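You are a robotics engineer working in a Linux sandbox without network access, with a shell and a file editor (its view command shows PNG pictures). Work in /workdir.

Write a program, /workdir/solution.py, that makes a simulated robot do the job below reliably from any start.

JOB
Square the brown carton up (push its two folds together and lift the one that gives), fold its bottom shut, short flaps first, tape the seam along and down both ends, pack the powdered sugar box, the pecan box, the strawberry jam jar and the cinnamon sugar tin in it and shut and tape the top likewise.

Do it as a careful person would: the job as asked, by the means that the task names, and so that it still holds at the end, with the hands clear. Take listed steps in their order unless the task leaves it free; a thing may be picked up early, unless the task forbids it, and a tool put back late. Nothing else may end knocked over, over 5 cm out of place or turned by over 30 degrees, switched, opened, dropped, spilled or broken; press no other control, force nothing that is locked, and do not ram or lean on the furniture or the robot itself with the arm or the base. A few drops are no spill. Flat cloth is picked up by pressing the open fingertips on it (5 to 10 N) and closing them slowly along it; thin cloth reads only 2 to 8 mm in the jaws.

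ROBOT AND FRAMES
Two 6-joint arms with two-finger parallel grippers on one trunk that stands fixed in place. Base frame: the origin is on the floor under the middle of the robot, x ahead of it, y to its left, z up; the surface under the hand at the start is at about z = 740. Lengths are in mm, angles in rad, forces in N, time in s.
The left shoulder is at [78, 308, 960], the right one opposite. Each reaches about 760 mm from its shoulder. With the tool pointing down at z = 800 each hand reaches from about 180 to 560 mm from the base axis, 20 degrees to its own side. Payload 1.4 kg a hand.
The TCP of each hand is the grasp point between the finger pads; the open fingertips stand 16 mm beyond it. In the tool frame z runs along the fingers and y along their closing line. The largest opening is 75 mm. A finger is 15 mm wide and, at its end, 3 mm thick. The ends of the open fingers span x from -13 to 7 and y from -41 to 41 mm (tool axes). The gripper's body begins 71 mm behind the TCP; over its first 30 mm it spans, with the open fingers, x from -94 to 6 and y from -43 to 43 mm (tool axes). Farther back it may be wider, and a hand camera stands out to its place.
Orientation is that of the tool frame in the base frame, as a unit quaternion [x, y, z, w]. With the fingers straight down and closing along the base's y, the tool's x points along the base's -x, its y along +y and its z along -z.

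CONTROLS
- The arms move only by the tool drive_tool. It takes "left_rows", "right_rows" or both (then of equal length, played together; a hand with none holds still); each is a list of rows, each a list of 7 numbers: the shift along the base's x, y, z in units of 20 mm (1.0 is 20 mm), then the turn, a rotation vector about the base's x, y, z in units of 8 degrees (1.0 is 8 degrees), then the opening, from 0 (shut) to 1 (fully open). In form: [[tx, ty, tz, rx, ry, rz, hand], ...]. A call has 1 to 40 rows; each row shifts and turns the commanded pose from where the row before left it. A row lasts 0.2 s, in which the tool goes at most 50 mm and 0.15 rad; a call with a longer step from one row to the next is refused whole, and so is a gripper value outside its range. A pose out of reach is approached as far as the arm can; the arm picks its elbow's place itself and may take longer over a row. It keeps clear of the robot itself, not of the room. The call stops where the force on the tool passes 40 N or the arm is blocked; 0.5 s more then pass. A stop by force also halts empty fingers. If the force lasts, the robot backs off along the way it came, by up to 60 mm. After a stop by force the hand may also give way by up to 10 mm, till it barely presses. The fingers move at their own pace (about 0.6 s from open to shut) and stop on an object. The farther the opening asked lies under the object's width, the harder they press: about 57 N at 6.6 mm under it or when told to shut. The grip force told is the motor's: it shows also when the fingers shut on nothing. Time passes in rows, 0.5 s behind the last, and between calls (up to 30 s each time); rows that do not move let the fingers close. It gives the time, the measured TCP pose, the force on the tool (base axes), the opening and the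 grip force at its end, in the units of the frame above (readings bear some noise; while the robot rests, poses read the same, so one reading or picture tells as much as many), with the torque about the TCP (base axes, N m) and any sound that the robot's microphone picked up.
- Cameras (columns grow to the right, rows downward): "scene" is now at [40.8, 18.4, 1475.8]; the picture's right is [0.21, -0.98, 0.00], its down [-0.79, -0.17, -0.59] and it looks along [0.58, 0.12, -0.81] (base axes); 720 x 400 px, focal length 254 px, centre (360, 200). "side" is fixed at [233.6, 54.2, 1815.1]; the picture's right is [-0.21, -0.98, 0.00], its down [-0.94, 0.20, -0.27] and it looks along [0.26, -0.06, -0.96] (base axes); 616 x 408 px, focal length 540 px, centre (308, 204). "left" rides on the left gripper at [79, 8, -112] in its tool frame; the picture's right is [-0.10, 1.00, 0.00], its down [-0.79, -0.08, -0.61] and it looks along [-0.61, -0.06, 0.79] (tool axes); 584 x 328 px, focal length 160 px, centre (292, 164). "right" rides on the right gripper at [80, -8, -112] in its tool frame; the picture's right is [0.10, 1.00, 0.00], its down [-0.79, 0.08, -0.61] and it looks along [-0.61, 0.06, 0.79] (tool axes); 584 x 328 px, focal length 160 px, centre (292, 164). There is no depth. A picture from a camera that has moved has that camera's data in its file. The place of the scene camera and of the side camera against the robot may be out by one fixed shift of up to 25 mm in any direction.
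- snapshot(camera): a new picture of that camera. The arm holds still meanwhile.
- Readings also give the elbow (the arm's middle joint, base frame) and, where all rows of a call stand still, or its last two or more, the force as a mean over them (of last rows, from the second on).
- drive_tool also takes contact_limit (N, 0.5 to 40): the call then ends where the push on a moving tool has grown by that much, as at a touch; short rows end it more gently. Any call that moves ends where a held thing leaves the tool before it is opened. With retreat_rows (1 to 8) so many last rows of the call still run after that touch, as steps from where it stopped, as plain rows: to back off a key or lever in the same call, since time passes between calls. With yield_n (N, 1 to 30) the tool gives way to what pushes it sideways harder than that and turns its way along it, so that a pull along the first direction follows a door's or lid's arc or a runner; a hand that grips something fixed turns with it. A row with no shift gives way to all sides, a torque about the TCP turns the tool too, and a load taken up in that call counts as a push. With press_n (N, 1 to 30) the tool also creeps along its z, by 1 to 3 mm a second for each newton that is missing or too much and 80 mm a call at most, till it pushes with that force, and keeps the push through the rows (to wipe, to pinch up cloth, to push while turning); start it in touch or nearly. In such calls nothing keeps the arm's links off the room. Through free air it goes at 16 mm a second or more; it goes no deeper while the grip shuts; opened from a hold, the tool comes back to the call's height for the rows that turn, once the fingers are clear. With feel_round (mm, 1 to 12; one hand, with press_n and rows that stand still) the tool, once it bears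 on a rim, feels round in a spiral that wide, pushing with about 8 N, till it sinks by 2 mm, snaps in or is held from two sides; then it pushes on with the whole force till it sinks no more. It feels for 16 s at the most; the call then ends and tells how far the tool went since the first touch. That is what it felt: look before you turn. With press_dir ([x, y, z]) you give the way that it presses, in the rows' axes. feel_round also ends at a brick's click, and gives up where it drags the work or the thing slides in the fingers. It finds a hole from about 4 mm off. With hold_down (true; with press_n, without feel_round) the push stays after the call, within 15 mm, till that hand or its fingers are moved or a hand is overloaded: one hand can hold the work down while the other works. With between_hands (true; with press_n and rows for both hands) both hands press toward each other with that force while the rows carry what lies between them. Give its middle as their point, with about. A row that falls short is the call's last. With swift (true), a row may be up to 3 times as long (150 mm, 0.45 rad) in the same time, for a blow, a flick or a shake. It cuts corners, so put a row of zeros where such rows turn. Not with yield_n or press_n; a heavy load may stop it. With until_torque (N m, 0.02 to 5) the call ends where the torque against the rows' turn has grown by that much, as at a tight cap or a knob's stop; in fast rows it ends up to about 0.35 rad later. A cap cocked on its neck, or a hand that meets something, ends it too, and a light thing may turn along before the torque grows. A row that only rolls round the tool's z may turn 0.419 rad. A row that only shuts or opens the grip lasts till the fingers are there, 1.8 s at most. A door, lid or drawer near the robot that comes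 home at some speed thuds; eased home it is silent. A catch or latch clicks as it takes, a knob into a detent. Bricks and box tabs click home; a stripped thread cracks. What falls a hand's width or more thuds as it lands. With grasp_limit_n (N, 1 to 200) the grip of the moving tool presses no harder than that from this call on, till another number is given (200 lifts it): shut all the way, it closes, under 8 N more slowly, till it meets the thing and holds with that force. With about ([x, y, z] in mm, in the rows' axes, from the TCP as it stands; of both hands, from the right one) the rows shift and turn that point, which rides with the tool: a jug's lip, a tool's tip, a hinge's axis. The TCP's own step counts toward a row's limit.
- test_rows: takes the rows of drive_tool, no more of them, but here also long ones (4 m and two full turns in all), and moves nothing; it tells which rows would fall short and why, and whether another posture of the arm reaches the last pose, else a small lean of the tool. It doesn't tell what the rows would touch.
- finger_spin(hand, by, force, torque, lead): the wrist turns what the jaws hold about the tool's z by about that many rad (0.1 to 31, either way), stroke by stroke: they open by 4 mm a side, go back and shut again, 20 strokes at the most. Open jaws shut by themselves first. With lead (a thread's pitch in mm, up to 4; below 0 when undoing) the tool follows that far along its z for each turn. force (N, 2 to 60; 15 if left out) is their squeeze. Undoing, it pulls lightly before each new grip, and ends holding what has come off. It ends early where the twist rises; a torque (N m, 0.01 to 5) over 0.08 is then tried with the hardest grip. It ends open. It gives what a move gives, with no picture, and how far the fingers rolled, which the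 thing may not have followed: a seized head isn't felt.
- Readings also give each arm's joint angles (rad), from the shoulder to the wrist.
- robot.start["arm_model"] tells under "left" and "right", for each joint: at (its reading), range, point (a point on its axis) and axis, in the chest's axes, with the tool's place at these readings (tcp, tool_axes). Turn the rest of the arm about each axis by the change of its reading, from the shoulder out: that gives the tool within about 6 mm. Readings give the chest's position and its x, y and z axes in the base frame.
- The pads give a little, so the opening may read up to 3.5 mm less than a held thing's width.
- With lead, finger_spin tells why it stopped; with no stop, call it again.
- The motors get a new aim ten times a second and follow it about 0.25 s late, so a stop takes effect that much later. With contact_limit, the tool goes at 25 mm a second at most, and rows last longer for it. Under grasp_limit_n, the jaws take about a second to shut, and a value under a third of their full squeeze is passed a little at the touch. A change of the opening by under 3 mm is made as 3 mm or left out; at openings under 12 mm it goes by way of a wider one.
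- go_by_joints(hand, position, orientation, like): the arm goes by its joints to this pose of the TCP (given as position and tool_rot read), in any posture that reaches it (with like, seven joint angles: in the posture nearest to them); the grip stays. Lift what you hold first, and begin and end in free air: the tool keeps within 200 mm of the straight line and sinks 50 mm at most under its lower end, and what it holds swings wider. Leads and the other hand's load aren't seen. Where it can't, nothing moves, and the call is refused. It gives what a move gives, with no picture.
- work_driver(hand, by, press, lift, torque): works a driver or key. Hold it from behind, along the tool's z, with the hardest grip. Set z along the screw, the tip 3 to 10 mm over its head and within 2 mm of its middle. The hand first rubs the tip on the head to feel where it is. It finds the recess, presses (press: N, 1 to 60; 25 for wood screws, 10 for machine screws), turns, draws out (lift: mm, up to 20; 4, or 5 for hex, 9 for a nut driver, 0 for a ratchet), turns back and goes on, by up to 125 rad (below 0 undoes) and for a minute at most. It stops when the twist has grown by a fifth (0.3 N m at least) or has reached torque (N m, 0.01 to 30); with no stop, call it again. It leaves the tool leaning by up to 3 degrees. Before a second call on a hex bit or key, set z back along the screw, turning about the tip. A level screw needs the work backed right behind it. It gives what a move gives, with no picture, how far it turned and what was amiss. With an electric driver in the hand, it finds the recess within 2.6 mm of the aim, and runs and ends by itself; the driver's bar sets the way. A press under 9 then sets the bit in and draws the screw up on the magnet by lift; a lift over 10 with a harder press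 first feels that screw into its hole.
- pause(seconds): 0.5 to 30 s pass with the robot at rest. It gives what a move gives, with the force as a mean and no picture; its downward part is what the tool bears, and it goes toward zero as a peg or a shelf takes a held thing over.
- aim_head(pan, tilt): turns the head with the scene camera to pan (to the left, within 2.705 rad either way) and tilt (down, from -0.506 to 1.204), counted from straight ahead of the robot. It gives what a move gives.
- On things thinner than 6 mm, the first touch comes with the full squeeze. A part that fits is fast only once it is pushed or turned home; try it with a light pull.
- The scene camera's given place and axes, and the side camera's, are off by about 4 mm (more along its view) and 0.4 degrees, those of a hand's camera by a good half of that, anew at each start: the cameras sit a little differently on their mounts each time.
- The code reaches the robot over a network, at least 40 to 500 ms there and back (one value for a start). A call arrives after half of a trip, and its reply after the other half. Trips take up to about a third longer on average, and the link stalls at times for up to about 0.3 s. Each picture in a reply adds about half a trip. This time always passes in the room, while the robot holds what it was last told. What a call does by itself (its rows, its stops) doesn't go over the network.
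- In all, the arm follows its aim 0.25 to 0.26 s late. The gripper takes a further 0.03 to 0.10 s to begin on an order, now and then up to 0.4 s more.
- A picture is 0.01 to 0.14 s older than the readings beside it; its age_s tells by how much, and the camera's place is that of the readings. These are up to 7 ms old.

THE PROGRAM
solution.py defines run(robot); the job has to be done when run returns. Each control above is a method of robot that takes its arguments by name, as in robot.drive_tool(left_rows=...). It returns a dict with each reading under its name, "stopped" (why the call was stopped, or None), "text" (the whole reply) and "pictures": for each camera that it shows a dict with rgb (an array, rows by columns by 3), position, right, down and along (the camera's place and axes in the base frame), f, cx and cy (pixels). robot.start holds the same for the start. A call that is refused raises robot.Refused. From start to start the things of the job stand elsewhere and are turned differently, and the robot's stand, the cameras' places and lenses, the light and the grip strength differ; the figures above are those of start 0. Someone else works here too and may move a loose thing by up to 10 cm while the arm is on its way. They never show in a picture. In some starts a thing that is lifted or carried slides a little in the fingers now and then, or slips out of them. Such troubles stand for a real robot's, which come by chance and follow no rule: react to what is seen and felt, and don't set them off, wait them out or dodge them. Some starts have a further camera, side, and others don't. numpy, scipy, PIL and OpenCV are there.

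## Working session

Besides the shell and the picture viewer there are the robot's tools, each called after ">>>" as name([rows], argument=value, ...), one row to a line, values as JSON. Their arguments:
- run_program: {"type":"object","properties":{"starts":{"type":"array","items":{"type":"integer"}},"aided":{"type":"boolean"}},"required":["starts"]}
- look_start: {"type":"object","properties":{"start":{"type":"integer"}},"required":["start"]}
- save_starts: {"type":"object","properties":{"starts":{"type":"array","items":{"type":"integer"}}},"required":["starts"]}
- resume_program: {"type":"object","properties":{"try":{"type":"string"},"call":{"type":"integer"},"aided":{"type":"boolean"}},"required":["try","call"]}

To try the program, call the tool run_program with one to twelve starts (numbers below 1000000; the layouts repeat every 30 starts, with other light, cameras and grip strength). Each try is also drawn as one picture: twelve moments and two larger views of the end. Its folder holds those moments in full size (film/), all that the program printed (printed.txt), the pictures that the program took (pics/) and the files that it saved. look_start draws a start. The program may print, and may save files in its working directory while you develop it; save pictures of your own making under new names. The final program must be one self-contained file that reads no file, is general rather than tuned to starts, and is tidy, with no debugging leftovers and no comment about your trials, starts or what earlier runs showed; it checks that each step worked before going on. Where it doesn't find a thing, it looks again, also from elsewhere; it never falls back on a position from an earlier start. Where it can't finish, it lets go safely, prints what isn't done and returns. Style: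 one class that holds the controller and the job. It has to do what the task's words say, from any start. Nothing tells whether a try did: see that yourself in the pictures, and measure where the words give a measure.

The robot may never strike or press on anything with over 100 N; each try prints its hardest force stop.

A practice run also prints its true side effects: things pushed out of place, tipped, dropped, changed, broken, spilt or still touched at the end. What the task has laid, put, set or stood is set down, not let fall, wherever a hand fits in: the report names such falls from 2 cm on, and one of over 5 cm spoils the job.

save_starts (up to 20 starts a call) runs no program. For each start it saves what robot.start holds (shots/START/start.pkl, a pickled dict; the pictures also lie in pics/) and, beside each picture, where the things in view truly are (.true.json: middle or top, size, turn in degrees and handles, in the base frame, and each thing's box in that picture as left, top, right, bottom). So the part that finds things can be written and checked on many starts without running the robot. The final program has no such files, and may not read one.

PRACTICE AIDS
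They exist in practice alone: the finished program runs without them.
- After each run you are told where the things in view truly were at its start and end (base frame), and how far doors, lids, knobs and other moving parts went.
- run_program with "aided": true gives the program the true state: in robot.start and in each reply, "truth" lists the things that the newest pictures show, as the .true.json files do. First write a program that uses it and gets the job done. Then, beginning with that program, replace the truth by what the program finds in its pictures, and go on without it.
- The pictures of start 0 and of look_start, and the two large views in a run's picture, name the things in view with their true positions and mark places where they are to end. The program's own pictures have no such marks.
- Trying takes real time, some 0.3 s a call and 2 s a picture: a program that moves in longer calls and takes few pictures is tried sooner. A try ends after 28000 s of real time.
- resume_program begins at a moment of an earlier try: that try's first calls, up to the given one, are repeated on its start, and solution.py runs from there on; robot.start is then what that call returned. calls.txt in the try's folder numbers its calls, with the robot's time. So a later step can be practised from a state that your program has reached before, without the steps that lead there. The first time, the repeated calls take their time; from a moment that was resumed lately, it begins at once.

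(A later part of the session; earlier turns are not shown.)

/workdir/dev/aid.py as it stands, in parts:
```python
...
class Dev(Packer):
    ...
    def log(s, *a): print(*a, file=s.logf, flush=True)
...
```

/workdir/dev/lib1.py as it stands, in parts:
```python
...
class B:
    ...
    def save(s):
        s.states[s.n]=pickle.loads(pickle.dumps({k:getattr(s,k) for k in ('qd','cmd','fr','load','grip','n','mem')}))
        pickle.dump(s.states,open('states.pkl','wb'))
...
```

>>> run_program(starts=[0,4,23], aided=true)

```text
start 0: the program ran to its end; ended at 233 s after 96 calls; force stops 0; side effects: none; picture: runs/074_start0/film.png
truly, at the start (base frame, mm): brown carton middle [454.0, -240.0, 742.0], turned -102.0 degrees; powdered sugar box middle [575.0, 171.0, 762.0], turned -152.0 degrees; brown carton inside top [405.0, -230.0, 813.0], turned -102.0 degrees; pecan box middle [491.0, 125.0, 760.0], turned -152.0 degrees; strawberry jam jar middle [622.0, 85.0, 766.0], turned -152.0 degrees; cinnamon sugar tin middle [538.0, 39.0, 764.0], turned -152.0 degrees; brown carton front bottom flap middle [364.0, -221.0, 742.0], turned to 0.0 degrees (shut 90.0, open 0.0); brown carton left bottom flap middle [374.0, -193.0, 748.0], turned to 0.0 degrees (shut 90.0, open 0.0); brown carton back bottom flap middle [335.0, -358.0, 751.0], turned to 0.0 degrees (shut 90.0, open 0.0); brown carton left wall middle [460.0, -211.0, 748.0], turned to 2.0 degrees (shut 90.0, open 0.0); brown carton back wall middle [424.0, -377.0, 751.0], turned to 178.0 degrees (shut 90.0, open 0.0); brown carton left top flap middle [545.0, -229.0, 748.0], turned to 0.0 degrees (shut 90.0, open 0.0); brown carton front top flap middle [543.0, -260.0,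 742.0], turned to 0.0 degrees (shut 90.0, open 0.0); yellow napkin middle [486.0, 499.0, 764.0], its own corners [[453.0, 529.0, 741.0], [474.0, 381.0, 745.0], [515.0, 525.0, 799.0], [494.0, 623.0, 729.0]], 22% lying open; brown carton back top flap middle [514.0, -396.0, 751.0], turned to 0.0 degrees (shut 90.0, open 0.0); red tape gun middle [509.0, -581.0, 769.0], turned 13.0 degrees
truly, at the end (base frame, mm): brown carton middle [473.0, -11.0, 772.0], turned -108.0 degrees; powdered sugar box middle [575.0, 170.0, 762.0], turned -151.0 degrees; brown carton inside top [419.0, -17.0, 841.0], turned -108.0 degrees; pecan box middle [489.0, 113.0, 760.0], turned -149.0 degrees; strawberry jam jar middle [622.0, 84.0, 766.0], turned -151.0 degrees; cinnamon sugar tin middle [539.0, 40.0, 764.0], turned -151.0 degrees; toppings tray middle [556.0, 105.0, 746.0], turned -151.0 degrees; brown carton left wall middle [481.0, 12.0, 806.0], turned to 17.7 degrees (shut 90.0, open 0.0); brown carton left bottom flap middle [397.0, 38.0, 806.0], turned to 0.0 degrees (shut 90.0, open 0.0); brown carton left top flap middle [564.0, -14.0, 806.0], turned to 0.1 degrees (shut 90.0, open 0.0); brown carton front bottom flap middle [386.0, 16.0, 773.0], turned to 0.5 degrees (shut 90.0, open 0.0); brown carton front top flap middle [560.0, -39.0, 772.0], turned to -0.0 degrees (shut 90.0, open 0.0); yellow napkin middle [486.0, 499.0, 764.0], its own corners [[453.0, 529.0, 741.0], [474.0, 381.0, 745.0], [515.0, 525.0, 799.0], [494.0, 623.0, 729.0]], 22% lying open; red tape gun middle [509.0, -581.0, 769.0], turned 13.0 degrees; brown carton right wall middle [423.0, -170.0, 742.0], turned to 17.7 degrees (shut 90.0, open 0.0); brown carton back wall middle [431.0, -146.0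, 776.0], turned to 162.3 degrees (shut 90.0, open 0.0)
truly, parts that move: brown carton front bottom flap turns from 90 (shut) to 0 (open) degrees: 0 at the start, 0 to 0.5 on the way, 0.5 at the end; brown carton left bottom flap turns from 90 (shut) to 0 (open) degrees: 0 at the start, 0 to 0 on the way, 0 at the end; brown carton back bottom flap turns from 90 (shut) to 0 (open) degrees: 0 at the start, -0.5 to 0 on the way, -0.5 at the end; brown carton left wall turns from 90 (shut) to 0 (open) degrees: 2 at the start, 2 to 78.1 on the way, 17.7 at the end; brown carton back wall turns from 90 (shut) to 0 (open) degrees: 178 at the start, 101.9 to 178 on the way, 162.3 at the end; brown carton left top flap turns from 90 (shut) to 0 (open) degrees: 0 at the start, 0 to 0.1 on the way, 0.1 at the end; brown carton front top flap turns from 90 (shut) to 0 (open) degrees: 0 at the start, 0 to 0.1 on the way, -0 at the end; brown carton back top flap turns from 90 (shut) to 0 (open) degrees: 0 at the start, 0 to 0 on the way, 0 at the end
FAILED the flat carton does not open
0@0 1@8 2@14 end@96 real 123s | c 452,-79,34 yaw -108 th 18 up [-30, 0, 95]

start 4: the program crashed; ended at 267 s after 107 calls; force stops 0; side effects: none; picture: runs/074_start4/film.png
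truly, at the start (base frame, mm): brown carton middle [471.0, -225.0, 742.0], turned -74.0 degrees; powdered sugar box middle [432.0, 3.0, 762.0], turned -3.0 degrees; brown carton inside top [423.0, -239.0, 813.0], turned -74.0 degrees; pecan box middle [528.0, -2.0, 760.0], turned -3.0 degrees; strawberry jam jar middle [437.0, 101.0, 766.0], turned -3.0 degrees; cinnamon sugar tin middle [533.0, 96.0, 764.0], turned -3.0 degrees; yellow napkin middle [486.0, 449.0, 764.0], its own corners [[453.0, 479.0, 741.0], [474.0, 331.0, 745.0], [515.0, 475.0, 799.0], [494.0, 573.0, 729.0]], 22% lying open; brown carton left bottom flap middle [379.0, -220.0, 748.0], turned to 0.0 degrees (shut 90.0, open 0.0); brown carton front bottom flap middle [383.0, -250.0, 742.0], turned to 0.0 degrees (shut 90.0, open 0.0); brown carton back bottom flap middle [421.0, -385.0, 751.0], turned to 0.0 degrees (shut 90.0, open 0.0); brown carton left wall middle [463.0, -196.0, 748.0], turned to 2.0 degrees (shut 90.0, open 0.0); brown carton back wall middle [509.0, -360.0, 751.0], turned to 178.0 degrees (shut 90.0, open 0.0); brown carton left top flap middle [547.0, -172.0, 748.0], turned to 0.0 degrees (shut 90.0, open 0.0); brown carton front top flap middle [559.0, -200.0, 742.0], turned to 0.0 degrees (shut 90.0, open 0.0); brown carton back top flap middle [597.0, -335.0, 751.0], turned to 0.0 degrees (shut 90.0, open 0.0); toppings tray middle [483.0, 49.0, 746.0], turned -3.0 degrees
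truly, at the end (base frame, mm): brown carton middle [403.0, -162.0, 742.0], turned -110.0 degrees; powdered sugar box middle [443.0, 17.0, 762.0], turned -4.0 degrees; brown carton inside top [356.0, -146.0, 813.0], turned -110.0 degrees; pecan box middle [529.0, 0.0, 760.0], turned -3.0 degrees; strawberry jam jar middle [439.0, 103.0, 766.0], turned -3.0 degrees; cinnamon sugar tin middle [535.0, 98.0, 764.0], turned -3.0 degrees; brown carton right wall middle [365.0, -266.0, 813.0], turned to 82.9 degrees (shut 90.0, open 0.0); brown carton right top flap middle [448.0, -296.0, 813.0], turned to 0.1 degrees (shut 90.0, open 0.0); brown carton right bottom flap middle [283.0, -237.0, 813.0], turned to -0.0 degrees (shut 90.0, open 0.0); yellow napkin middle [486.0, 449.0, 764.0], its own corners [[453.0, 479.0, 741.0], [474.0, 331.0, 745.0], [515.0, 475.0, 799.0], [494.0, 573.0, 729.0]], 22% lying open; brown carton back wall middle [397.0, -179.0, 884.0], turned to 97.1 degrees (shut 90.0, open 0.0); brown carton back top flap middle [483.0, -209.0, 884.0], turned to 0.0 degrees (shut 90.0, open 0.0); brown carton back bottom flap middle [311.0, -148.0, 885.0], turned to -0.3 degrees (shut 90.0, open 0.0); red tape gun middle [503.0, -622.0, 769.0], turned 5.0 degrees; brown carton front top flap middle [489.0, -193.0, 743.0], turned to 1.3 degrees (shut 90.0, open 0.0); brown carton front bottom flap middle [317.0, -132.0, 742.0], turned to 0.4 degrees (shut 90.0, open 0.0)
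truly, parts that move: brown carton left bottom flap turns from 90 (shut) to 0 (open) degrees: 0 at the start, 0 to 0.1 on the way, 0 at the end; brown carton front bottom flap turns from 90 (shut) to 0 (open) degrees: 0 at the start, 0 to 0.4 on the way, 0.4 at the end; brown carton back bottom flap turns from 90 (shut) to 0 (open) degrees: 0 at the start, -0.3 to 0 on the way, -0.3 at the end; brown carton left wall turns from 90 (shut) to 0 (open) degrees: 2 at the start, 2 to 135.1 on the way, 82.9 at the end; brown carton back wall turns from 90 (shut) to 0 (open) degrees: 178 at the start, 45 to 178 on the way, 97.1 at the end; brown carton left top flap turns from 90 (shut) to 0 (open) degrees: 0 at the start, 0 to 0 on the way, 0 at the end; brown carton front top flap turns from 90 (shut) to 0 (open) degrees: 0 at the start, 0 to 1.3 on the way, 1.3 at the end; brown carton back top flap turns from 90 (shut) to 0 (open) degrees: 0 at the start, 0 to 0 on the way, 0 at the end
Traceback (most recent call last):
  File "solution.py", line 882, in run
    (Dev if CFG['vision'] else Aided)(robot).work()
    ~~~~~~~~~~~~~~~~~~~~~~~~~~~~~~~~~~~~~~~~~~~~~^^
  File "solution.py", line 863, in work
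    step(); s.k += 1; s.mark()
    ~~~~^^
  File "solution.py", line 738, in fold_shorts
    self.fold_short(side)
    ~~~~~~~~~~~~~~~^^^^^^
  File "solution.py", line 723, in fold_short
    start = self.carton.flaps[name]
            ~~~~~~~~~~~~~~~~~^^^^^^
KeyError: 'right'

start 23: the program ran to its end; ended at 260 s after 120 calls; force stops 0; side effects: gc tray was pushed out of place; picture: runs/074_start23/film.png
truly, at the start (base frame, mm): powdered sugar box middle [483.0, -59.0, 762.0], turned 90.0 degrees; brown carton inside top [460.0, -227.0, 813.0], turned -109.0 degrees; pecan box middle [483.0, 37.0, 760.0], turned 90.0 degrees; strawberry jam jar middle [385.0, -59.0, 766.0], turned 90.0 degrees; cinnamon sugar tin middle [385.0, 37.0, 764.0], turned 90.0 degrees; brown carton back bottom flap middle [376.0, -347.0, 751.0], turned to 0.0 degrees (shut 90.0, open 0.0); brown carton front bottom flap middle [421.0, -214.0, 742.0], turned to 0.0 degrees (shut 90.0, open 0.0); brown carton left bottom flap middle [434.0, -187.0, 748.0], turned to 0.0 degrees (shut 90.0, open 0.0); toppings tray middle [435.0, -11.0, 746.0], turned 90.0 degrees; brown carton back wall middle [463.0, -376.0, 751.0], turned to 178.0 degrees (shut 90.0, open 0.0); brown carton left wall middle [517.0, -215.0, 748.0], turned to 2.0 degrees (shut 90.0, open 0.0); brown carton left top flap middle [600.0, -243.0, 748.0], turned to 0.0 degrees (shut 90.0, open 0.0); brown carton back top flap middle [549.0, -405.0, 751.0], turned to 0.0 degrees (shut 90.0, open 0.0); brown carton front top flap middle [594.0, -272.0, 742.0], turned to 0.0 degrees (shut 90.0, open 0.0)
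truly, at the end (base frame, mm): powdered sugar box middle [503.0, 71.0, 762.0], turned 82.0 degrees; brown carton inside top [374.0, -60.0, 813.0], turned -102.0 degrees; pecan box middle [515.0, 165.0, 760.0], turned 78.0 degrees; strawberry jam jar middle [460.0, 130.0, 769.0], turned 138.0 degrees; cinnamon sugar tin middle [417.0, 182.0, 764.0], turned 79.0 degrees; brown carton left wall middle [428.0, -41.0, 748.0], turned to 2.0 degrees (shut 90.0, open 0.0); brown carton front bottom flap middle [333.0, -52.0, 742.0], turned to 0.1 degrees (shut 90.0, open 0.0); brown carton back wall middle [394.0, -207.0, 751.0], turned to 178.0 degrees (shut 90.0, open 0.0); brown carton left bottom flap middle [343.0, -23.0, 748.0], turned to 0.2 degrees (shut 90.0, open 0.0); brown carton back bottom flap middle [304.0, -189.0, 750.0], turned to 0.4 degrees (shut 90.0, open 0.0); brown carton right wall middle [387.0, -237.0, 744.0], turned to 2.0 degrees (shut 90.0, open 0.0); brown carton front top flap middle [512.0, -89.0, 742.0], turned to 0.4 degrees (shut 90.0, open 0.0); brown carton left top flap middle [514.0, -59.0, 748.0], turned to 0.0 degrees (shut 90.0, open 0.0); brown carton back top flap middle [483.0, -226.0, 750.0], turned to 0.3 degrees (shut 90.0, open 0.0); toppings tray middle [458.0, 127.0, 746.0], turned 79.0 degrees; red tape gun middle [524.0, -623.0, 769.0], turned 6.0 degrees
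truly, parts that move: brown carton back bottom flap turns from 90 (shut) to 0 (open) degrees: 0 at the start, 0 to 0.4 on the way, 0.4 at the end; brown carton front bottom flap turns from 90 (shut) to 0 (open) degrees: 0 at the start, 0 to 0.3 on the way, 0.1 at the end; brown carton left bottom flap turns from 90 (shut) to 0 (open) degrees: 0 at the start, 0 to 0.2 on the way, 0.2 at the end; brown carton back wall turns from 90 (shut) to 0 (open) degrees: 178 at the start, 166.7 to 178 on the way, 178 at the end; brown carton left wall turns from 90 (shut) to 0 (open) degrees: 2 at the start, 2 to 13.3 on the way, 2 at the end; brown carton left top flap turns from 90 (shut) to 0 (open) degrees: 0 at the start, 0 to 0.1 on the way, 0 at the end; brown carton back top flap turns from 90 (shut) to 0 (open) degrees: 0 at the start, 0 to 0.3 on the way, 0.3 at the end; brown carton front top flap turns from 90 (shut) to 0 (open) degrees: 0 at the start, 0 to 0.4 on the way, 0.4 at the end
FAILED the flat carton does not open
0@0 1@8 2@32 end@120 real 132s | c 408,-139,6 yaw -102 th 2
```

```bash
cd /workdir; cat > tools/lg.sh <<'E'
#!/bin/bash
# lg.sh run start from to : log lines of calls from..to without travels
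awk -v a=${3:-0} -v b=${4:-99999} '/^#/{n=substr($1,2)+0} n>=a&&n<=b' /workdir/runs/$1_start$2/log.txt | grep -v "travel:[a-z_]* |[^>]*$" | cut -c1-${5:-190}
E
chmod +x tools/lg.sh; tools/lg.sh 074 0 8 50; echo; tools/lg.sh 074 4 8 50
```

```text
#11 slide_flat:14 r(35,-40,11) e[-1 9 5] F[0 -1 -10] w0 | c 424,-310,6 yaw -102 th 2 
#12 slide_flat:16 r(37,-40,61) e[3 0 0] F[-1 0 0] w0 | c 424,-310,6 yaw -102 th 2 
== 2 square the carton up (call 14)
   choose_backstop 16 None
   choose_pusher 17 None
#17 push_folds:7 l(-114,-4,23) e[4 -4 1] F[-2 0 2] w0 r(263,-0,26) e[1 0 0] F[0 0 0] w11 | c 424,-310,6 yaw -102 th 2 
#19 push_folds:10 l(-118,-1,3) e[0 -1 5] F[1 1 -5] w0 r(264,-1,4) e[2 -1 4] F[-1 1 -4] w11 | c 424,-310,6 yaw -102 th 2 
#20 push_folds:12 r(237,6,6) e[19 6 6] F[-6 2 -6] w11 | c 428,-292,6 yaw -101 th 2 
#21 push_folds:14 l(-118,0,6) e[0 0 8] F[7 1 -7] w0 r(228,3,5) e[10 4 5] F[-11  1 -2] w10 | c 427,-286,6 yaw -100 th 2 
#22 push_folds:16 r(226,4,24) e[1 0 0] F[-9 0 1] w11 | c 427,-284,16 yaw -100 th 2 up [6, 0, 100] 
#23 push_folds:17 l(-117,3,9) e[1 3 10] F[15 1 -7] w0 r(219,2,25) e[-6 -1 1] F[-18 0  1] w10 | c 427,-282,17 yaw -100 th 11 
#24 push_folds:20 l(-123,4,5) e[-5 4 7] F[9 1 -8] w0 r(207,12,95) e[12 9 4] F[-10  0 -4] w11 | c 433,-275,51 yaw -98 th 11 up [20, 0, 98] 
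#25 push_folds:24 r(225,2,7) e[-2 -2 -1] F[-6 -1 2] w11 | c 427,-281,7 yaw -100 th 3 
#26 let_go:4 l(-139,1,62) e[0 -3 -3] F[0 1 0] w0 r(259,1,57) e[-1 0 0] F[0 0 0] w11 | c 427,-281,6 yaw -101 th 2 
   choose_backstop 10 None
   choose_pusher 28 None
#31 push_folds:7 l(-119,0,22) e[-1 0 0] F[0 0 0] w0 r(262,-1,26) e[0 -1 0] F[0 0 0] w11 | c 427,-281,6 yaw -101 th 2 
#32 push_folds:10 l(-120,-1,2) e[-2 -1 4] F[0 0 -4] w0 r(264,-1,4) e[2 -1 4] F[0 1 -4] w11 | c 427,-281,6 yaw -101 th 2 
#33 push_folds:12 r(236,5,5) e[18 5 5] F[-6 2 -6] w11 | c 430,-262,6 yaw -100 th 2 
#34 push_folds:14 l(-119,1,5) e[-1 1 7] F[7 1 -7] w0 r(227,3,5) e[9 3 5] F[-11  1 -2] w10 | c 429,-256,6 yaw -99 th 2 
#35 push_folds:16 r(226,4,24) e[2 2 0] F[-9 -1 2] w11 | c 429,-255,16 yaw -99 th 2 up [6, 0, 100] 
#36 push_folds:17 l(-116,2,8) e[2 2 10] F[19 1 -6] w0 r(216,0,25) e[-9 -2 0] F[-24 -1  2] w10 | c 430,-253,17 yaw -99 th 11 
#37 push_folds:20 l(-123,2,3) e[-5 2 5] F[8 1 -7] w0 r(208,12,94) e[14 9 4] F[-11  1 -5] w11 | c 435,-246,50 yaw -98 th 11 up [20, 0, 98] 
#38 push_folds:24 r(226,2,7) e[-1 -1 0] F[-6 0 1] w11 | c 429,-253,7 yaw -99 th 3 
#39 let_go:4 l(-137,-1,62) e[1 -3 -2] F[0 0 0] w0 r(261,2,57) e[0 0 0] F[0 0 1] w11 | c 429,-253,6 yaw -99 th 2 
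   choose_backstop 2 None
   choose_pusher 18 None
#44 push_folds:7 l(-119,-2,21) e[-1 -2 -1] F[0 0 1] w0 r(262,0,27) e[1 1 1] F[0 0 0] w8 | c 429,-253,6 yaw -99 th 2 
#48 push_folds:10 l(-117,-3,3) e[1 -3 5] F[1 2 -6] w0 r(264,1,1) e[2 1 1] F[-1 0 -4] w8 | c 429,-253,6 yaw -99 th 2 
#49 push_folds:12 r(231,6,4) e[13 6 4] F[-6 0 -6] w8 | c 432,-235,6 yaw -99 th 2 
#50 push_folds:14 l(-118,1,6) e[0 1 8] F[8 2 -7] w0 r(224,4,4) e[6 4 4] F[-10  0 -2] w7 | c 431,-232,6 yaw -99 th 2 

   choose_press 33 None
#14 slide_flat:14 l(-36,-102,16) e[3 6 10] F[1 0 -7] w0 r(152,-196,10) e[7 2 4] F[-1 0 -9] w0 | c 371,-348,6 yaw -98 th 2 
#15 slide_flat:16 l(-39,-99,67) e[-2 3 1] F[-1 -1 2] w0 r(153,-199,62) e[1 -3 1] F[0 0 -1] w0 | c 371,-348,6 yaw -98 th 2 
== 2 square the carton up (call 18)
   choose_backstop 16 None
   choose_pusher 24 None
#21 push_folds:7 l(-116,-6,19) e[2 -6 -3] F[-1 0 1] w0 r(264,-1,27) e[2 -1 1] F[-1 1 -2] w11 | c 371,-348,6 yaw -98 th 2 
#25 push_folds:10 l(-119,-2,0) e[-1 -2 2] F[0 0 -5] w0 r(263,0,2) e[1 0 2] F[0 0 -4] w11 | c 371,-349,7 yaw -98 th 2 up [-4, 0, 100] 
#26 push_folds:12 r(237,7,5) e[19 7 5] F[-6 2 -8] w11 | c 376,-331,7 yaw -96 th 2 up [-4, 0, 100] 
#27 push_folds:14 l(-114,-4,3) e[4 -4 5] F[5 1 -4] w0 r(234,5,4) e[16 5 4] F[-12  2 -7] w11 | c 376,-331,7 yaw -96 th 2 up [-4, 0, 100] 
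#28 push_folds:16 r(234,4,21) e[2 -1 -2] F[-9 0 2] w12 | c 375,-331,15 yaw -97 th 2 
#29 push_folds:17 l(-112,-5,6) e[6 -4 8] F[12 1 -4] w0 r(229,-1,18) e[-3 -5 -5] F[-18  0  3] w12 | c 374,-331,15 yaw -97 th 2 
#30 push_folds:20 l(-116,-5,2) e[2 -4 4] F[6 1 -5] w0 r(223,11,89) e[21 6 0] F[-12  1 -5] w11 | c 379,-325,49 yaw -96 th 2 up [21, -1, 98] 
#31 push_folds:24 r(234,5,4) e[1 0 -2] F[-6 -1 3] w11 | c 376,-330,7 yaw -97 th 2 up [-4, 0, 100] 
#32 let_go:4 l(-129,-6,65) e[2 -2 3] F[0 0 1] w0 r(269,4,54) e[-1 -1 0] F[1 0 1] w11 | c 376,-330,6 yaw -97 th 2 
   choose_backstop 9 None
   choose_pusher 23 None
#37 push_folds:7 l(-119,-4,24) e[-1 -4 2] F[0 0 1] w0 r(264,-1,25) e[2 -1 -1] F[-1 0 -1] w11 | c 376,-330,6 yaw -97 th 2 
#40 push_folds:10 l(-121,0,-0) e[-3 0 2] F[1 0 -6] w0 r(265,1,2) e[3 2 2] F[0 0 -3] w11 | c 376,-331,7 yaw -97 th 2 up [-2, 0, 100] 
#41 push_folds:12 r(243,5,5) e[25 5 5] F[-7 3 -8] w11 | c 377,-313,6 yaw -95 th 2 
#42 push_folds:14 l(-118,-1,3) e[0 -1 5] F[7 1 -6] w0 r(238,4,3) e[20 4 3] F[-12  2 -4] w10 | c 378,-311,6 yaw -95 th 2 
#43 push_folds:16 r(238,5,23) e[2 1 0] F[-9 -1 2] w11 | c 379,-310,15 yaw -96 th 2 up [5, 0, 100] 
#44 push_folds:17 l(-117,-1,6) e[1 -1 8] F[19 1 -6] w0 r(226,4,24) e[-10 0  2] F[-25 -1  0] w10 | c 381,-306,18 yaw -95 th 12 
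#45 push_folds:20 l(-122,-2,1) e[-4 -1 3] F[8 1 -7] w0 r(220,9,92) e[15 5 4] F[-11  1 -5] w11 | c 381,-300,49 yaw -95 th 12 up [18, 0, 98] 
#46 push_folds:24 r(237,2,3) e[-1 -2 -2] F[-7 0 2] w11 | c 377,-307,6 yaw -96 th 2 
#47 let_go:4 l(-139,-6,59) e[-2 -4 -2] F[0 0 1] w0 r(272,-1,52) e[1 -3 -1] F[-1 1 -1] w11 | c 364,-299,6 yaw -98 th 2 
   choose_backstop -5 None
   choose_pusher 29 None
```

```bash
cd /workdir; cat tools/v.py tools/sheet.py; cat dev/vis0.py | head -60; python3 - <<'E'
from PIL import Image
import glob
ims=[Image.open(sorted(glob.glob(f'shots/{s}/pics/*scene.png'))[0]).convert('RGB').crop((230,60,680,340)) for s in range(0,30,2)][:12]
W,H=450,280
S=Image.new('RGB',(W*3,H*4))
for i,m in enumerate(ims): S.paste(m,(i%3*W,i//3*H))
S.save('view/s.png')
E
```

```text
"""v.py run n_scene [hand pics from the end]: last scene crops over the last hand pictures"""
import cv2,numpy as np,glob,sys,os
run=glob.glob(f'/workdir/runs/{sys.argv[1]}*')[0]
fs=sorted(glob.glob(run+'/pics/*.png'),key=lambda f:int(os.path.basename(f).split('_')[0]))
sc=[f for f in fs if 'scene' in f]; hd=[f for f in fs if 'left' in f[-9:] or 'right' in f[-10:]]
S=[sc[int(i)] for i in sys.argv[2].split(',') if i]; H=[hd[int(i)] for i in sys.argv[3].split(',') if i] if len(sys.argv)>3 else []
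x0,y0,x1,y1=map(int,sys.argv[4].split(',')) if len(sys.argv)>4 else (250,70,470,270)
rows=[]
def lab(i,f): cv2.putText(i,os.path.basename(f)[:-4],(4,14),0,.5,(0,255,255),1); return i
A=[lab(cv2.resize(cv2.imread(f)[y0:y1,x0:x1],(390,int(390*(y1-y0)/(x1-x0))),interpolation=cv2.INTER_CUBIC),f) for f in S]; Bq=[lab(cv2.imread(f),f) for f in H]
for L,k in((A,3),(Bq,2)):
    for i in range(0,len(L),k):
        r=np.hstack(L[i:i+k]); rows.append(np.pad(r,((0,2),(0,1170-r.shape[1]),(0,0))))
cv2.imwrite('/workdir/view/a.png',np.vstack(rows))
import sys, cv2, numpy as np
def sheet(files, out, cols, scale=1.0, labels=None):
    ims=[cv2.imread(f) if isinstance(f,str) else f for f in files]
    ims=[cv2.resize(i,None,fx=scale,fy=scale,interpolation=cv2.INTER_AREA if scale<1 else cv2.INTER_CUBIC) for i in ims]
    h=max(i.shape[0] for i in ims); w=max(i.shape[1] for i in ims)
    rows=(len(ims)+cols-1)//cols
    S=np.zeros((rows*h,cols*w,3),np.uint8)
    for k,i in enumerate(ims):
        r,c=divmod(k,cols); S[r*h:r*h+i.shape[0],c*w:c*w+i.shape[1]]=i
        if labels: cv2.putText(S,str(labels[k]),(c*w+4,r*h+16),0,0.55,(0,255,255),2)
    cv2.imwrite(out,S)
if __name__=='__main__':
    out=sys.argv[1]; cols=int(sys.argv[2]); sc=float(sys.argv[3]); fs=sys.argv[4:]
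    sheet(fs,out,cols,sc,[f.split('/')[-1][:-4] if 'shots' not in f else f.split('/')[1] for f in fs])
import cv2
from scipy.ndimage import map_coordinates
from scipy.optimize import least_squares
class Cam:
    def __init__(s,d):
        s.p=np.array(d['position'],float); R=np.c_[d['right'],d['down'],d['along']]; u,_,vt=np.linalg.svd(R); s.R=u@vt
        s.f=d['f']; s.c=V(d['cx'],d['cy']); s.rgb=d['rgb']
    def proj(s,X,p=None,R=None):
        Y=(np.asarray(X,float)-(s.p if p is None else p))@(s.R if R is None else R)
        return Y[...,:2]/np.maximum(Y[...,2:],1)*s.f+s.c-0.5
    def ray(s,uv):
        uv=(np.asarray(uv,float)+0.5-s.c)/s.f; return np.concatenate([uv,np.ones_like(uv[...,:1])],-1)@s.R.T
    def onz(s,uv,z):
        d=s.ray(uv); return s.p+d*((z-s.p[2])/d[...,2:])
def loadcam(f):
    d=json.load(open(f[:-4]+'.json')); d['rgb']=cv2.imread(f)[...,::-1].copy(); return Cam(d)
def flat_segs():
    S=[]
    def line(*p): S.extend(zip(p,p[1:]))
    for g in (1,-1):
        line((-100,g*127.2,3.8),(40,g*127.2,3.8))
        line((40,g*127.2,12.5),(240,g*127.2,12.5),(240,g*55.6,12.5),(40,g*55.6,12.5),(40,g*127.2,12.5))
        line((-100,g*51.8,7.6),(40,g*51.8,12.5))
        line((-100,g*127.2,3.8),(-100,0,3.8)); line((240,g*55.6,12.5),(240,0,12.5))
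    return np.array(S,float)
def draw(cam,segs,sc=2,col=(0,255,0),im=None):
    if im is None: im=cv2.resize(cam.rgb[...,::-1],None,fx=sc,fy=sc,interpolation=cv2.INTER_CUBIC)
    for a,b in segs:
        X=a+(b-a)*np.linspace(0,1,12)[:,None]; X=X[((X-cam.p)@cam.R)[:,2]>15]
        if len(X)>1: cv2.polylines(im,[np.int32(((cam.proj(X)+0.5)*sc-0.5)*8)],False,col,1,cv2.LINE_AA,3)
    return im
```

View /workdir/view/s.png

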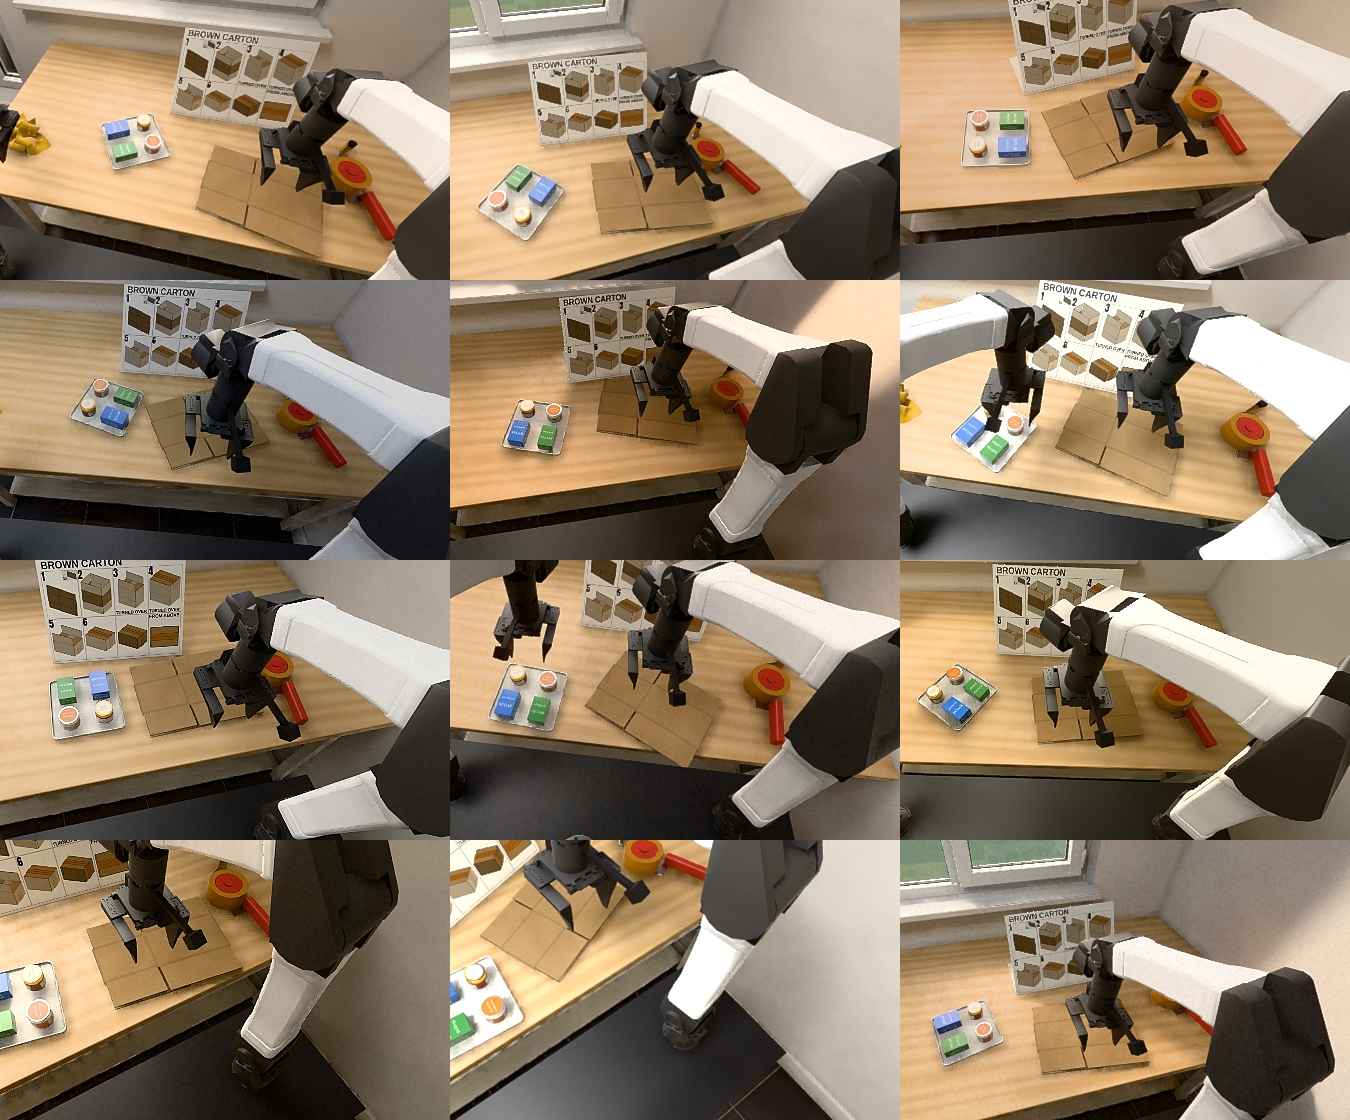

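```bash
cd /workdir; python3 - <<'E'
import pickle,json,glob
exec(''.join(open(f).read() for f in sorted(glob.glob('/workdir/src/*.py'))))
S=pickle.load(open('runs/070_start4/shots.pkl','rb'))
print([(s['n'],s['cam'],s['who']) for s in S][:12])
s=S[4]; print(s['pic']); 
for k,t in list(s['truth'].items())[:3]: print(k,t)
T=json.load(open(glob.glob('shots/0/pics/*right.true.json')[0])); print(T if isinstance(T,dict) and 0 else [(t['name'],t.get('box')) for t in (T if isinstance(T,list) else T['things'])])
E
ls runs/070_start4/pics | head -20; python3 tools/v.py 070_start4 "" 1,2
```

```text
[(5, 'scene', 'survey:1'), (7, 'right', 'survey:5'), (8, 'scene', 'survey:6'), (18, 'scene', 'look:1'), (25, 'left', 'look:1'), (26, 'right', 'look:1'), (27, 'scene', 'look:1'), (38, 'scene', 'look:1'), (45, 'left', 'look:1'), (46, 'right', 'look:1'), (47, 'scene', 'look:1'), (58, 'scene', 'look:1')]
{'position': array([ 319.5, -113.2,  822.2]), 'right': array([ 0.0331,  0.8222, -0.5683]), 'down': array([0.4085, 0.5078, 0.7584]), 'along': array([ 0.9121, -0.2572, -0.3191]), 'f': 160.3, 'cx': 292.0, 'cy': 164.0, 'age_s': 0.027}
carton {'name': 'brown carton', 'centre': [457.0, -273.0, 742.0], 'size': [200.0, 111.0, 4.0], 'yaw': -87.0, 'tilt': 0, 'foot_top_z': [740.0, 743.0]}
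powdered sugar box {'name': 'powdered sugar box', 'centre': [432.0, 3.0, 762.0], 'size': [50.0, 80.0, 36.0], 'yaw': -3.0, 'tilt': 0, 'foot_top_z': [744.0, 780.0]}
inside {'name': 'brown carton inside', 'top': [407.0, -275.0, 813.0], 'size': [188.0, 128.0], 'yaw': -87.0}
[('brown carton', None), ('powdered sugar box', [414, 181, 457, 209]), ('brown carton inside', None), ('pecan box', [417, 156, 463, 186]), ('strawberry jam jar', [387, 195, 411, 216]), ('cinnamon sugar tin', [383, 170, 414, 196]), ('brown carton front bottom flap', [267, 60, 366, 112]), ('brown carton left bottom flap', [288, 76, 365, 133]), ('brown carton back bottom flap', [172, 23, 298, 112]), ('brown carton left wall', [273, 114, 348, 169]), ('brown carton back wall', [173, 74, 287, 157]), ('brown carton left top flap', [267, 156, 325, 188]), ('brown carton front top flap', [265, 156, 274, 177]), ('yellow napkin', [525, 155, 584, 205]), ('brown carton back top flap', [180, 133, 271, 178]), ('red tape gun', [41, 71, 181, 210])]
000_left.json
000_left.png
000_right.json
000_right.png
000_scene.json
000_scene.png
000_side.json
000_side.png
006_scene.json
006_scene.png
008_right.json
008_right.png
009_scene.json
009_scene.png
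023_scene.json
023_scene.png
032_left.json
032_left.png
033_right.json
033_right.png
```

View /workdir/view/a.png

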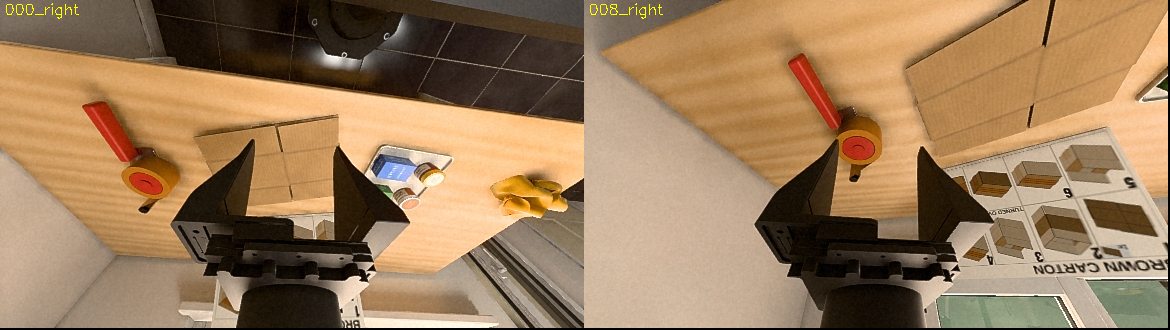

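```bash
cd /workdir; tools/lg.sh 074 4 72 110; echo; tools/lg.sh 074 23 8 45
```

```text
#72 push_folds:12 r(243,5,3) e[25 5 3] F[-9 1 -9] w14 | c 368,-269,6 yaw -98 th 2 
#73 push_folds:14 l(-117,-4,1) e[1 -4 3] F[4 -1 -2] w0 r(240,4,2) e[22 4 2] F[-14  1 -6] w14 | c 368,-269,6 yaw -98 th 2 
#74 push_folds:16 r(240,-4,21) e[3 -8 -1] F[-8 2 5] w14 | c 364,-267,16 yaw -100 th 6 up [2, -1, 100] 
#75 push_folds:17 l(-115,-3,3) e[3 -3 5] F[14 -3 1] w0 r(229,-10,25) e[-8 -14  3] F[-25  2  2] w13 | c 365,-265,18 yaw -100 th 12 
#76 push_folds:20 l(-122,-2,-2) e[-3 -2 0] F[4 -2 0] w0 r(201,-1,91) e[-6 -5 4] F[-8 1 -3] w15 | c 370,-248,51 yaw -99 th 42 
#77 bend_over:2 r(115,3,135) e[2 -1 -2] F[-4  0 -10] w15 | c 377,-205,73 yaw -100 th 84 
#78 bend_over:5 l(-248,-2,149) e[0 -2 1] F[0 0 1] w0 | c 377,-205,73 yaw -99 th 84 
#79 bend_over:7 r(2,-4,66) e[14 -8 -16] F[-3 0 -5] w15 | c 393,-113,60 yaw -100 th 129 
#80 bend_over:8 r(78,-3,124) e[7 -7 -11] F[-1 0 -1] w15 | c 386,-163,73 yaw -99 th 79 
#81 bend_over:9 r(83,-1,192) e[0 -5 1] F[0 0 0] w15 | c 385,-171,70 yaw -99 th 73 
   choose_catch 24 0
   choose_backstop -10 None
#89 catch_corner:7 l(-115,-4,-2) e[-3 -4 0] F[2 2 -7] w0 r(127,-1,124) e[2 -1 -1] F[-1 0 -1] w40 | c 385,-171,70 yaw -99 th 73 
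#90 bend_over:2 r(96,1,128) e[-3 1 -4] F[-2 -1 -9] w40 | c 389,-151,74 yaw -99 th 90 
#91 bend_over:5 l(-241,-2,148) e[1 -2 0] F[-1 0 1] w0 | c 388,-151,74 yaw -99 th 90 
#92 bend_over:7 r(4,-5,99) e[17 -4 13] F[-10 0 -23] w39 | c 390,-110,53 yaw -99 th 135 
#93 bend_over:8 r(65,-6,127) e[2 -6 -5] F[1 0 -1] w40 | c 384,-138,70 yaw -99 th 110 
#94 bend_over:9 r(73,-5,187) e[1 -4 -2] F[0 0 1] w40 | c 380,-163,74 yaw -99 th 87 
== 3 stand the carton up (call 96)
   choose_pinch 3 (30, -35, 14)
#100 stand_up:7 l(-63,-128,154) e[-28 -15  8] F[28 24 -8] w60 | c 380,-163,74 yaw -99 th 87   >>left hand out of reach, approached as far as the arm can: row 4 (row 4: the arm would meet the
#101 stand_up:8 l(-62,-128,156) e[1 0 1] F[0 0 0] w0 | c 400,-171,73 yaw -110 th 83 
#102 stand_up:16 l(-2,105,264) e[3 0 4] F[-1 -1 3] w0 | c 400,-171,73 yaw -110 th 83 
#103 stand_up:17 l(-13,91,245) e[6 0 2] F[-4 -2 4] w0 | c 400,-171,73 yaw -110 th 83 
#104 stand_up:18 l(-13,91,246) e[6 0 3] F[-4 -2 4] w50 | c 400,-171,73 yaw -110 th 83 
#105 stand_up:21 l(-79,68,309) e[6 -3 6] F[-4 1 4] w50 | c 400,-171,73 yaw -110 th 83 
== 4 fold the short bottom flaps (call 107)

#12 slide_flat:14 r(155,-87,11) e[-2 1 5] F[1  0 -10] w0 | c 410,-393,6 yaw -74 th 2 
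#13 slide_flat:16 r(153,-87,62) e[-1 0 1] F[1 0 -2] w0 | c 410,-393,6 yaw -74 th 2 
   choose_press 22 None
   choose_press 35 None
#21 slide_flat:14 l(-30,-29,25) e[13 0 19] F[-1 0 -7] w0 r(143,-109,12) e[3 10 6] F[1 -2 -12] w0 | c 358,-418,6 yaw -93 th 2 
#22 slide_flat:16 l(-32,-27,76) e[-2 2 1] F[0 0 0] w0 r(141,-109,63) e[-2 0 1] F[0 0 0] w0 | c 358,-418,6 yaw -93 th 2 
   choose_press 58 None
#29 slide_flat:14 r(71,-4,10) e[-8 -6 4] F[2 0 -8] w0 | c 375,-461,6 yaw -96 th 2 
#30 slide_flat:16 r(69,-3,61) e[-2 1 1] F[1 0 -1] w0 | c 375,-461,6 yaw -96 th 2 
== 2 square the carton up (call 32)
   choose_backstop 18 None
   choose_pusher 14 None
#35 push_folds:7 l(-112,-5,25) e[6 -5 3] F[-2 0 2] w0 r(264,-6,33) e[2 -6 7] F[-1 2 -4] w11 | c 375,-460,7 yaw -95 th 2 
#39 push_folds:10 l(-116,-0,7) e[0 0 9] F[2 1 -7] w0 r(260,-11,10) e[-4 -4 10] F[0 1 -5] w11 | c 378,-459,6 yaw -95 th 2 
#40 push_folds:12 r(239,-6,12) e[19 1 12] F[-5 1 -4] w11 | c 379,-445,6 yaw -95 th 2 
#41 push_folds:14 l(-111,-2,12) e[5 -3 14] F[8 1 -7] w0 r(230,-6,11) e[10 1 11] F[-10  1 -1] w10 | c 380,-440,6 yaw -96 th 2 
#42 push_folds:16 r(230,-5,32) e[2 1 1] F[-9 0 1] w10 | c 379,-440,16 yaw -96 th 2 up [5, -1, 100] 
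#43 push_folds:17 l(-113,-1,12) e[3 -1 13] F[16 1 -7] w0 r(231,-5,31) e[4 0 1] F[-19  0  1] w11 | c 380,-439,16 yaw -96 th 6 up [3, 0, 100]   >>stopped in row 6 (right hand): the arm was blo
#44 let_go:4 l(-125,-3,74) e[4 -3 2] F[-2 0 2] w0 r(259,-9,82) e[-8 -3 0] F[1 0 2] w11 | c 380,-440,6 yaw -96 th 2 
   choose_backstop 18 None
   choose_pusher 4 None
```

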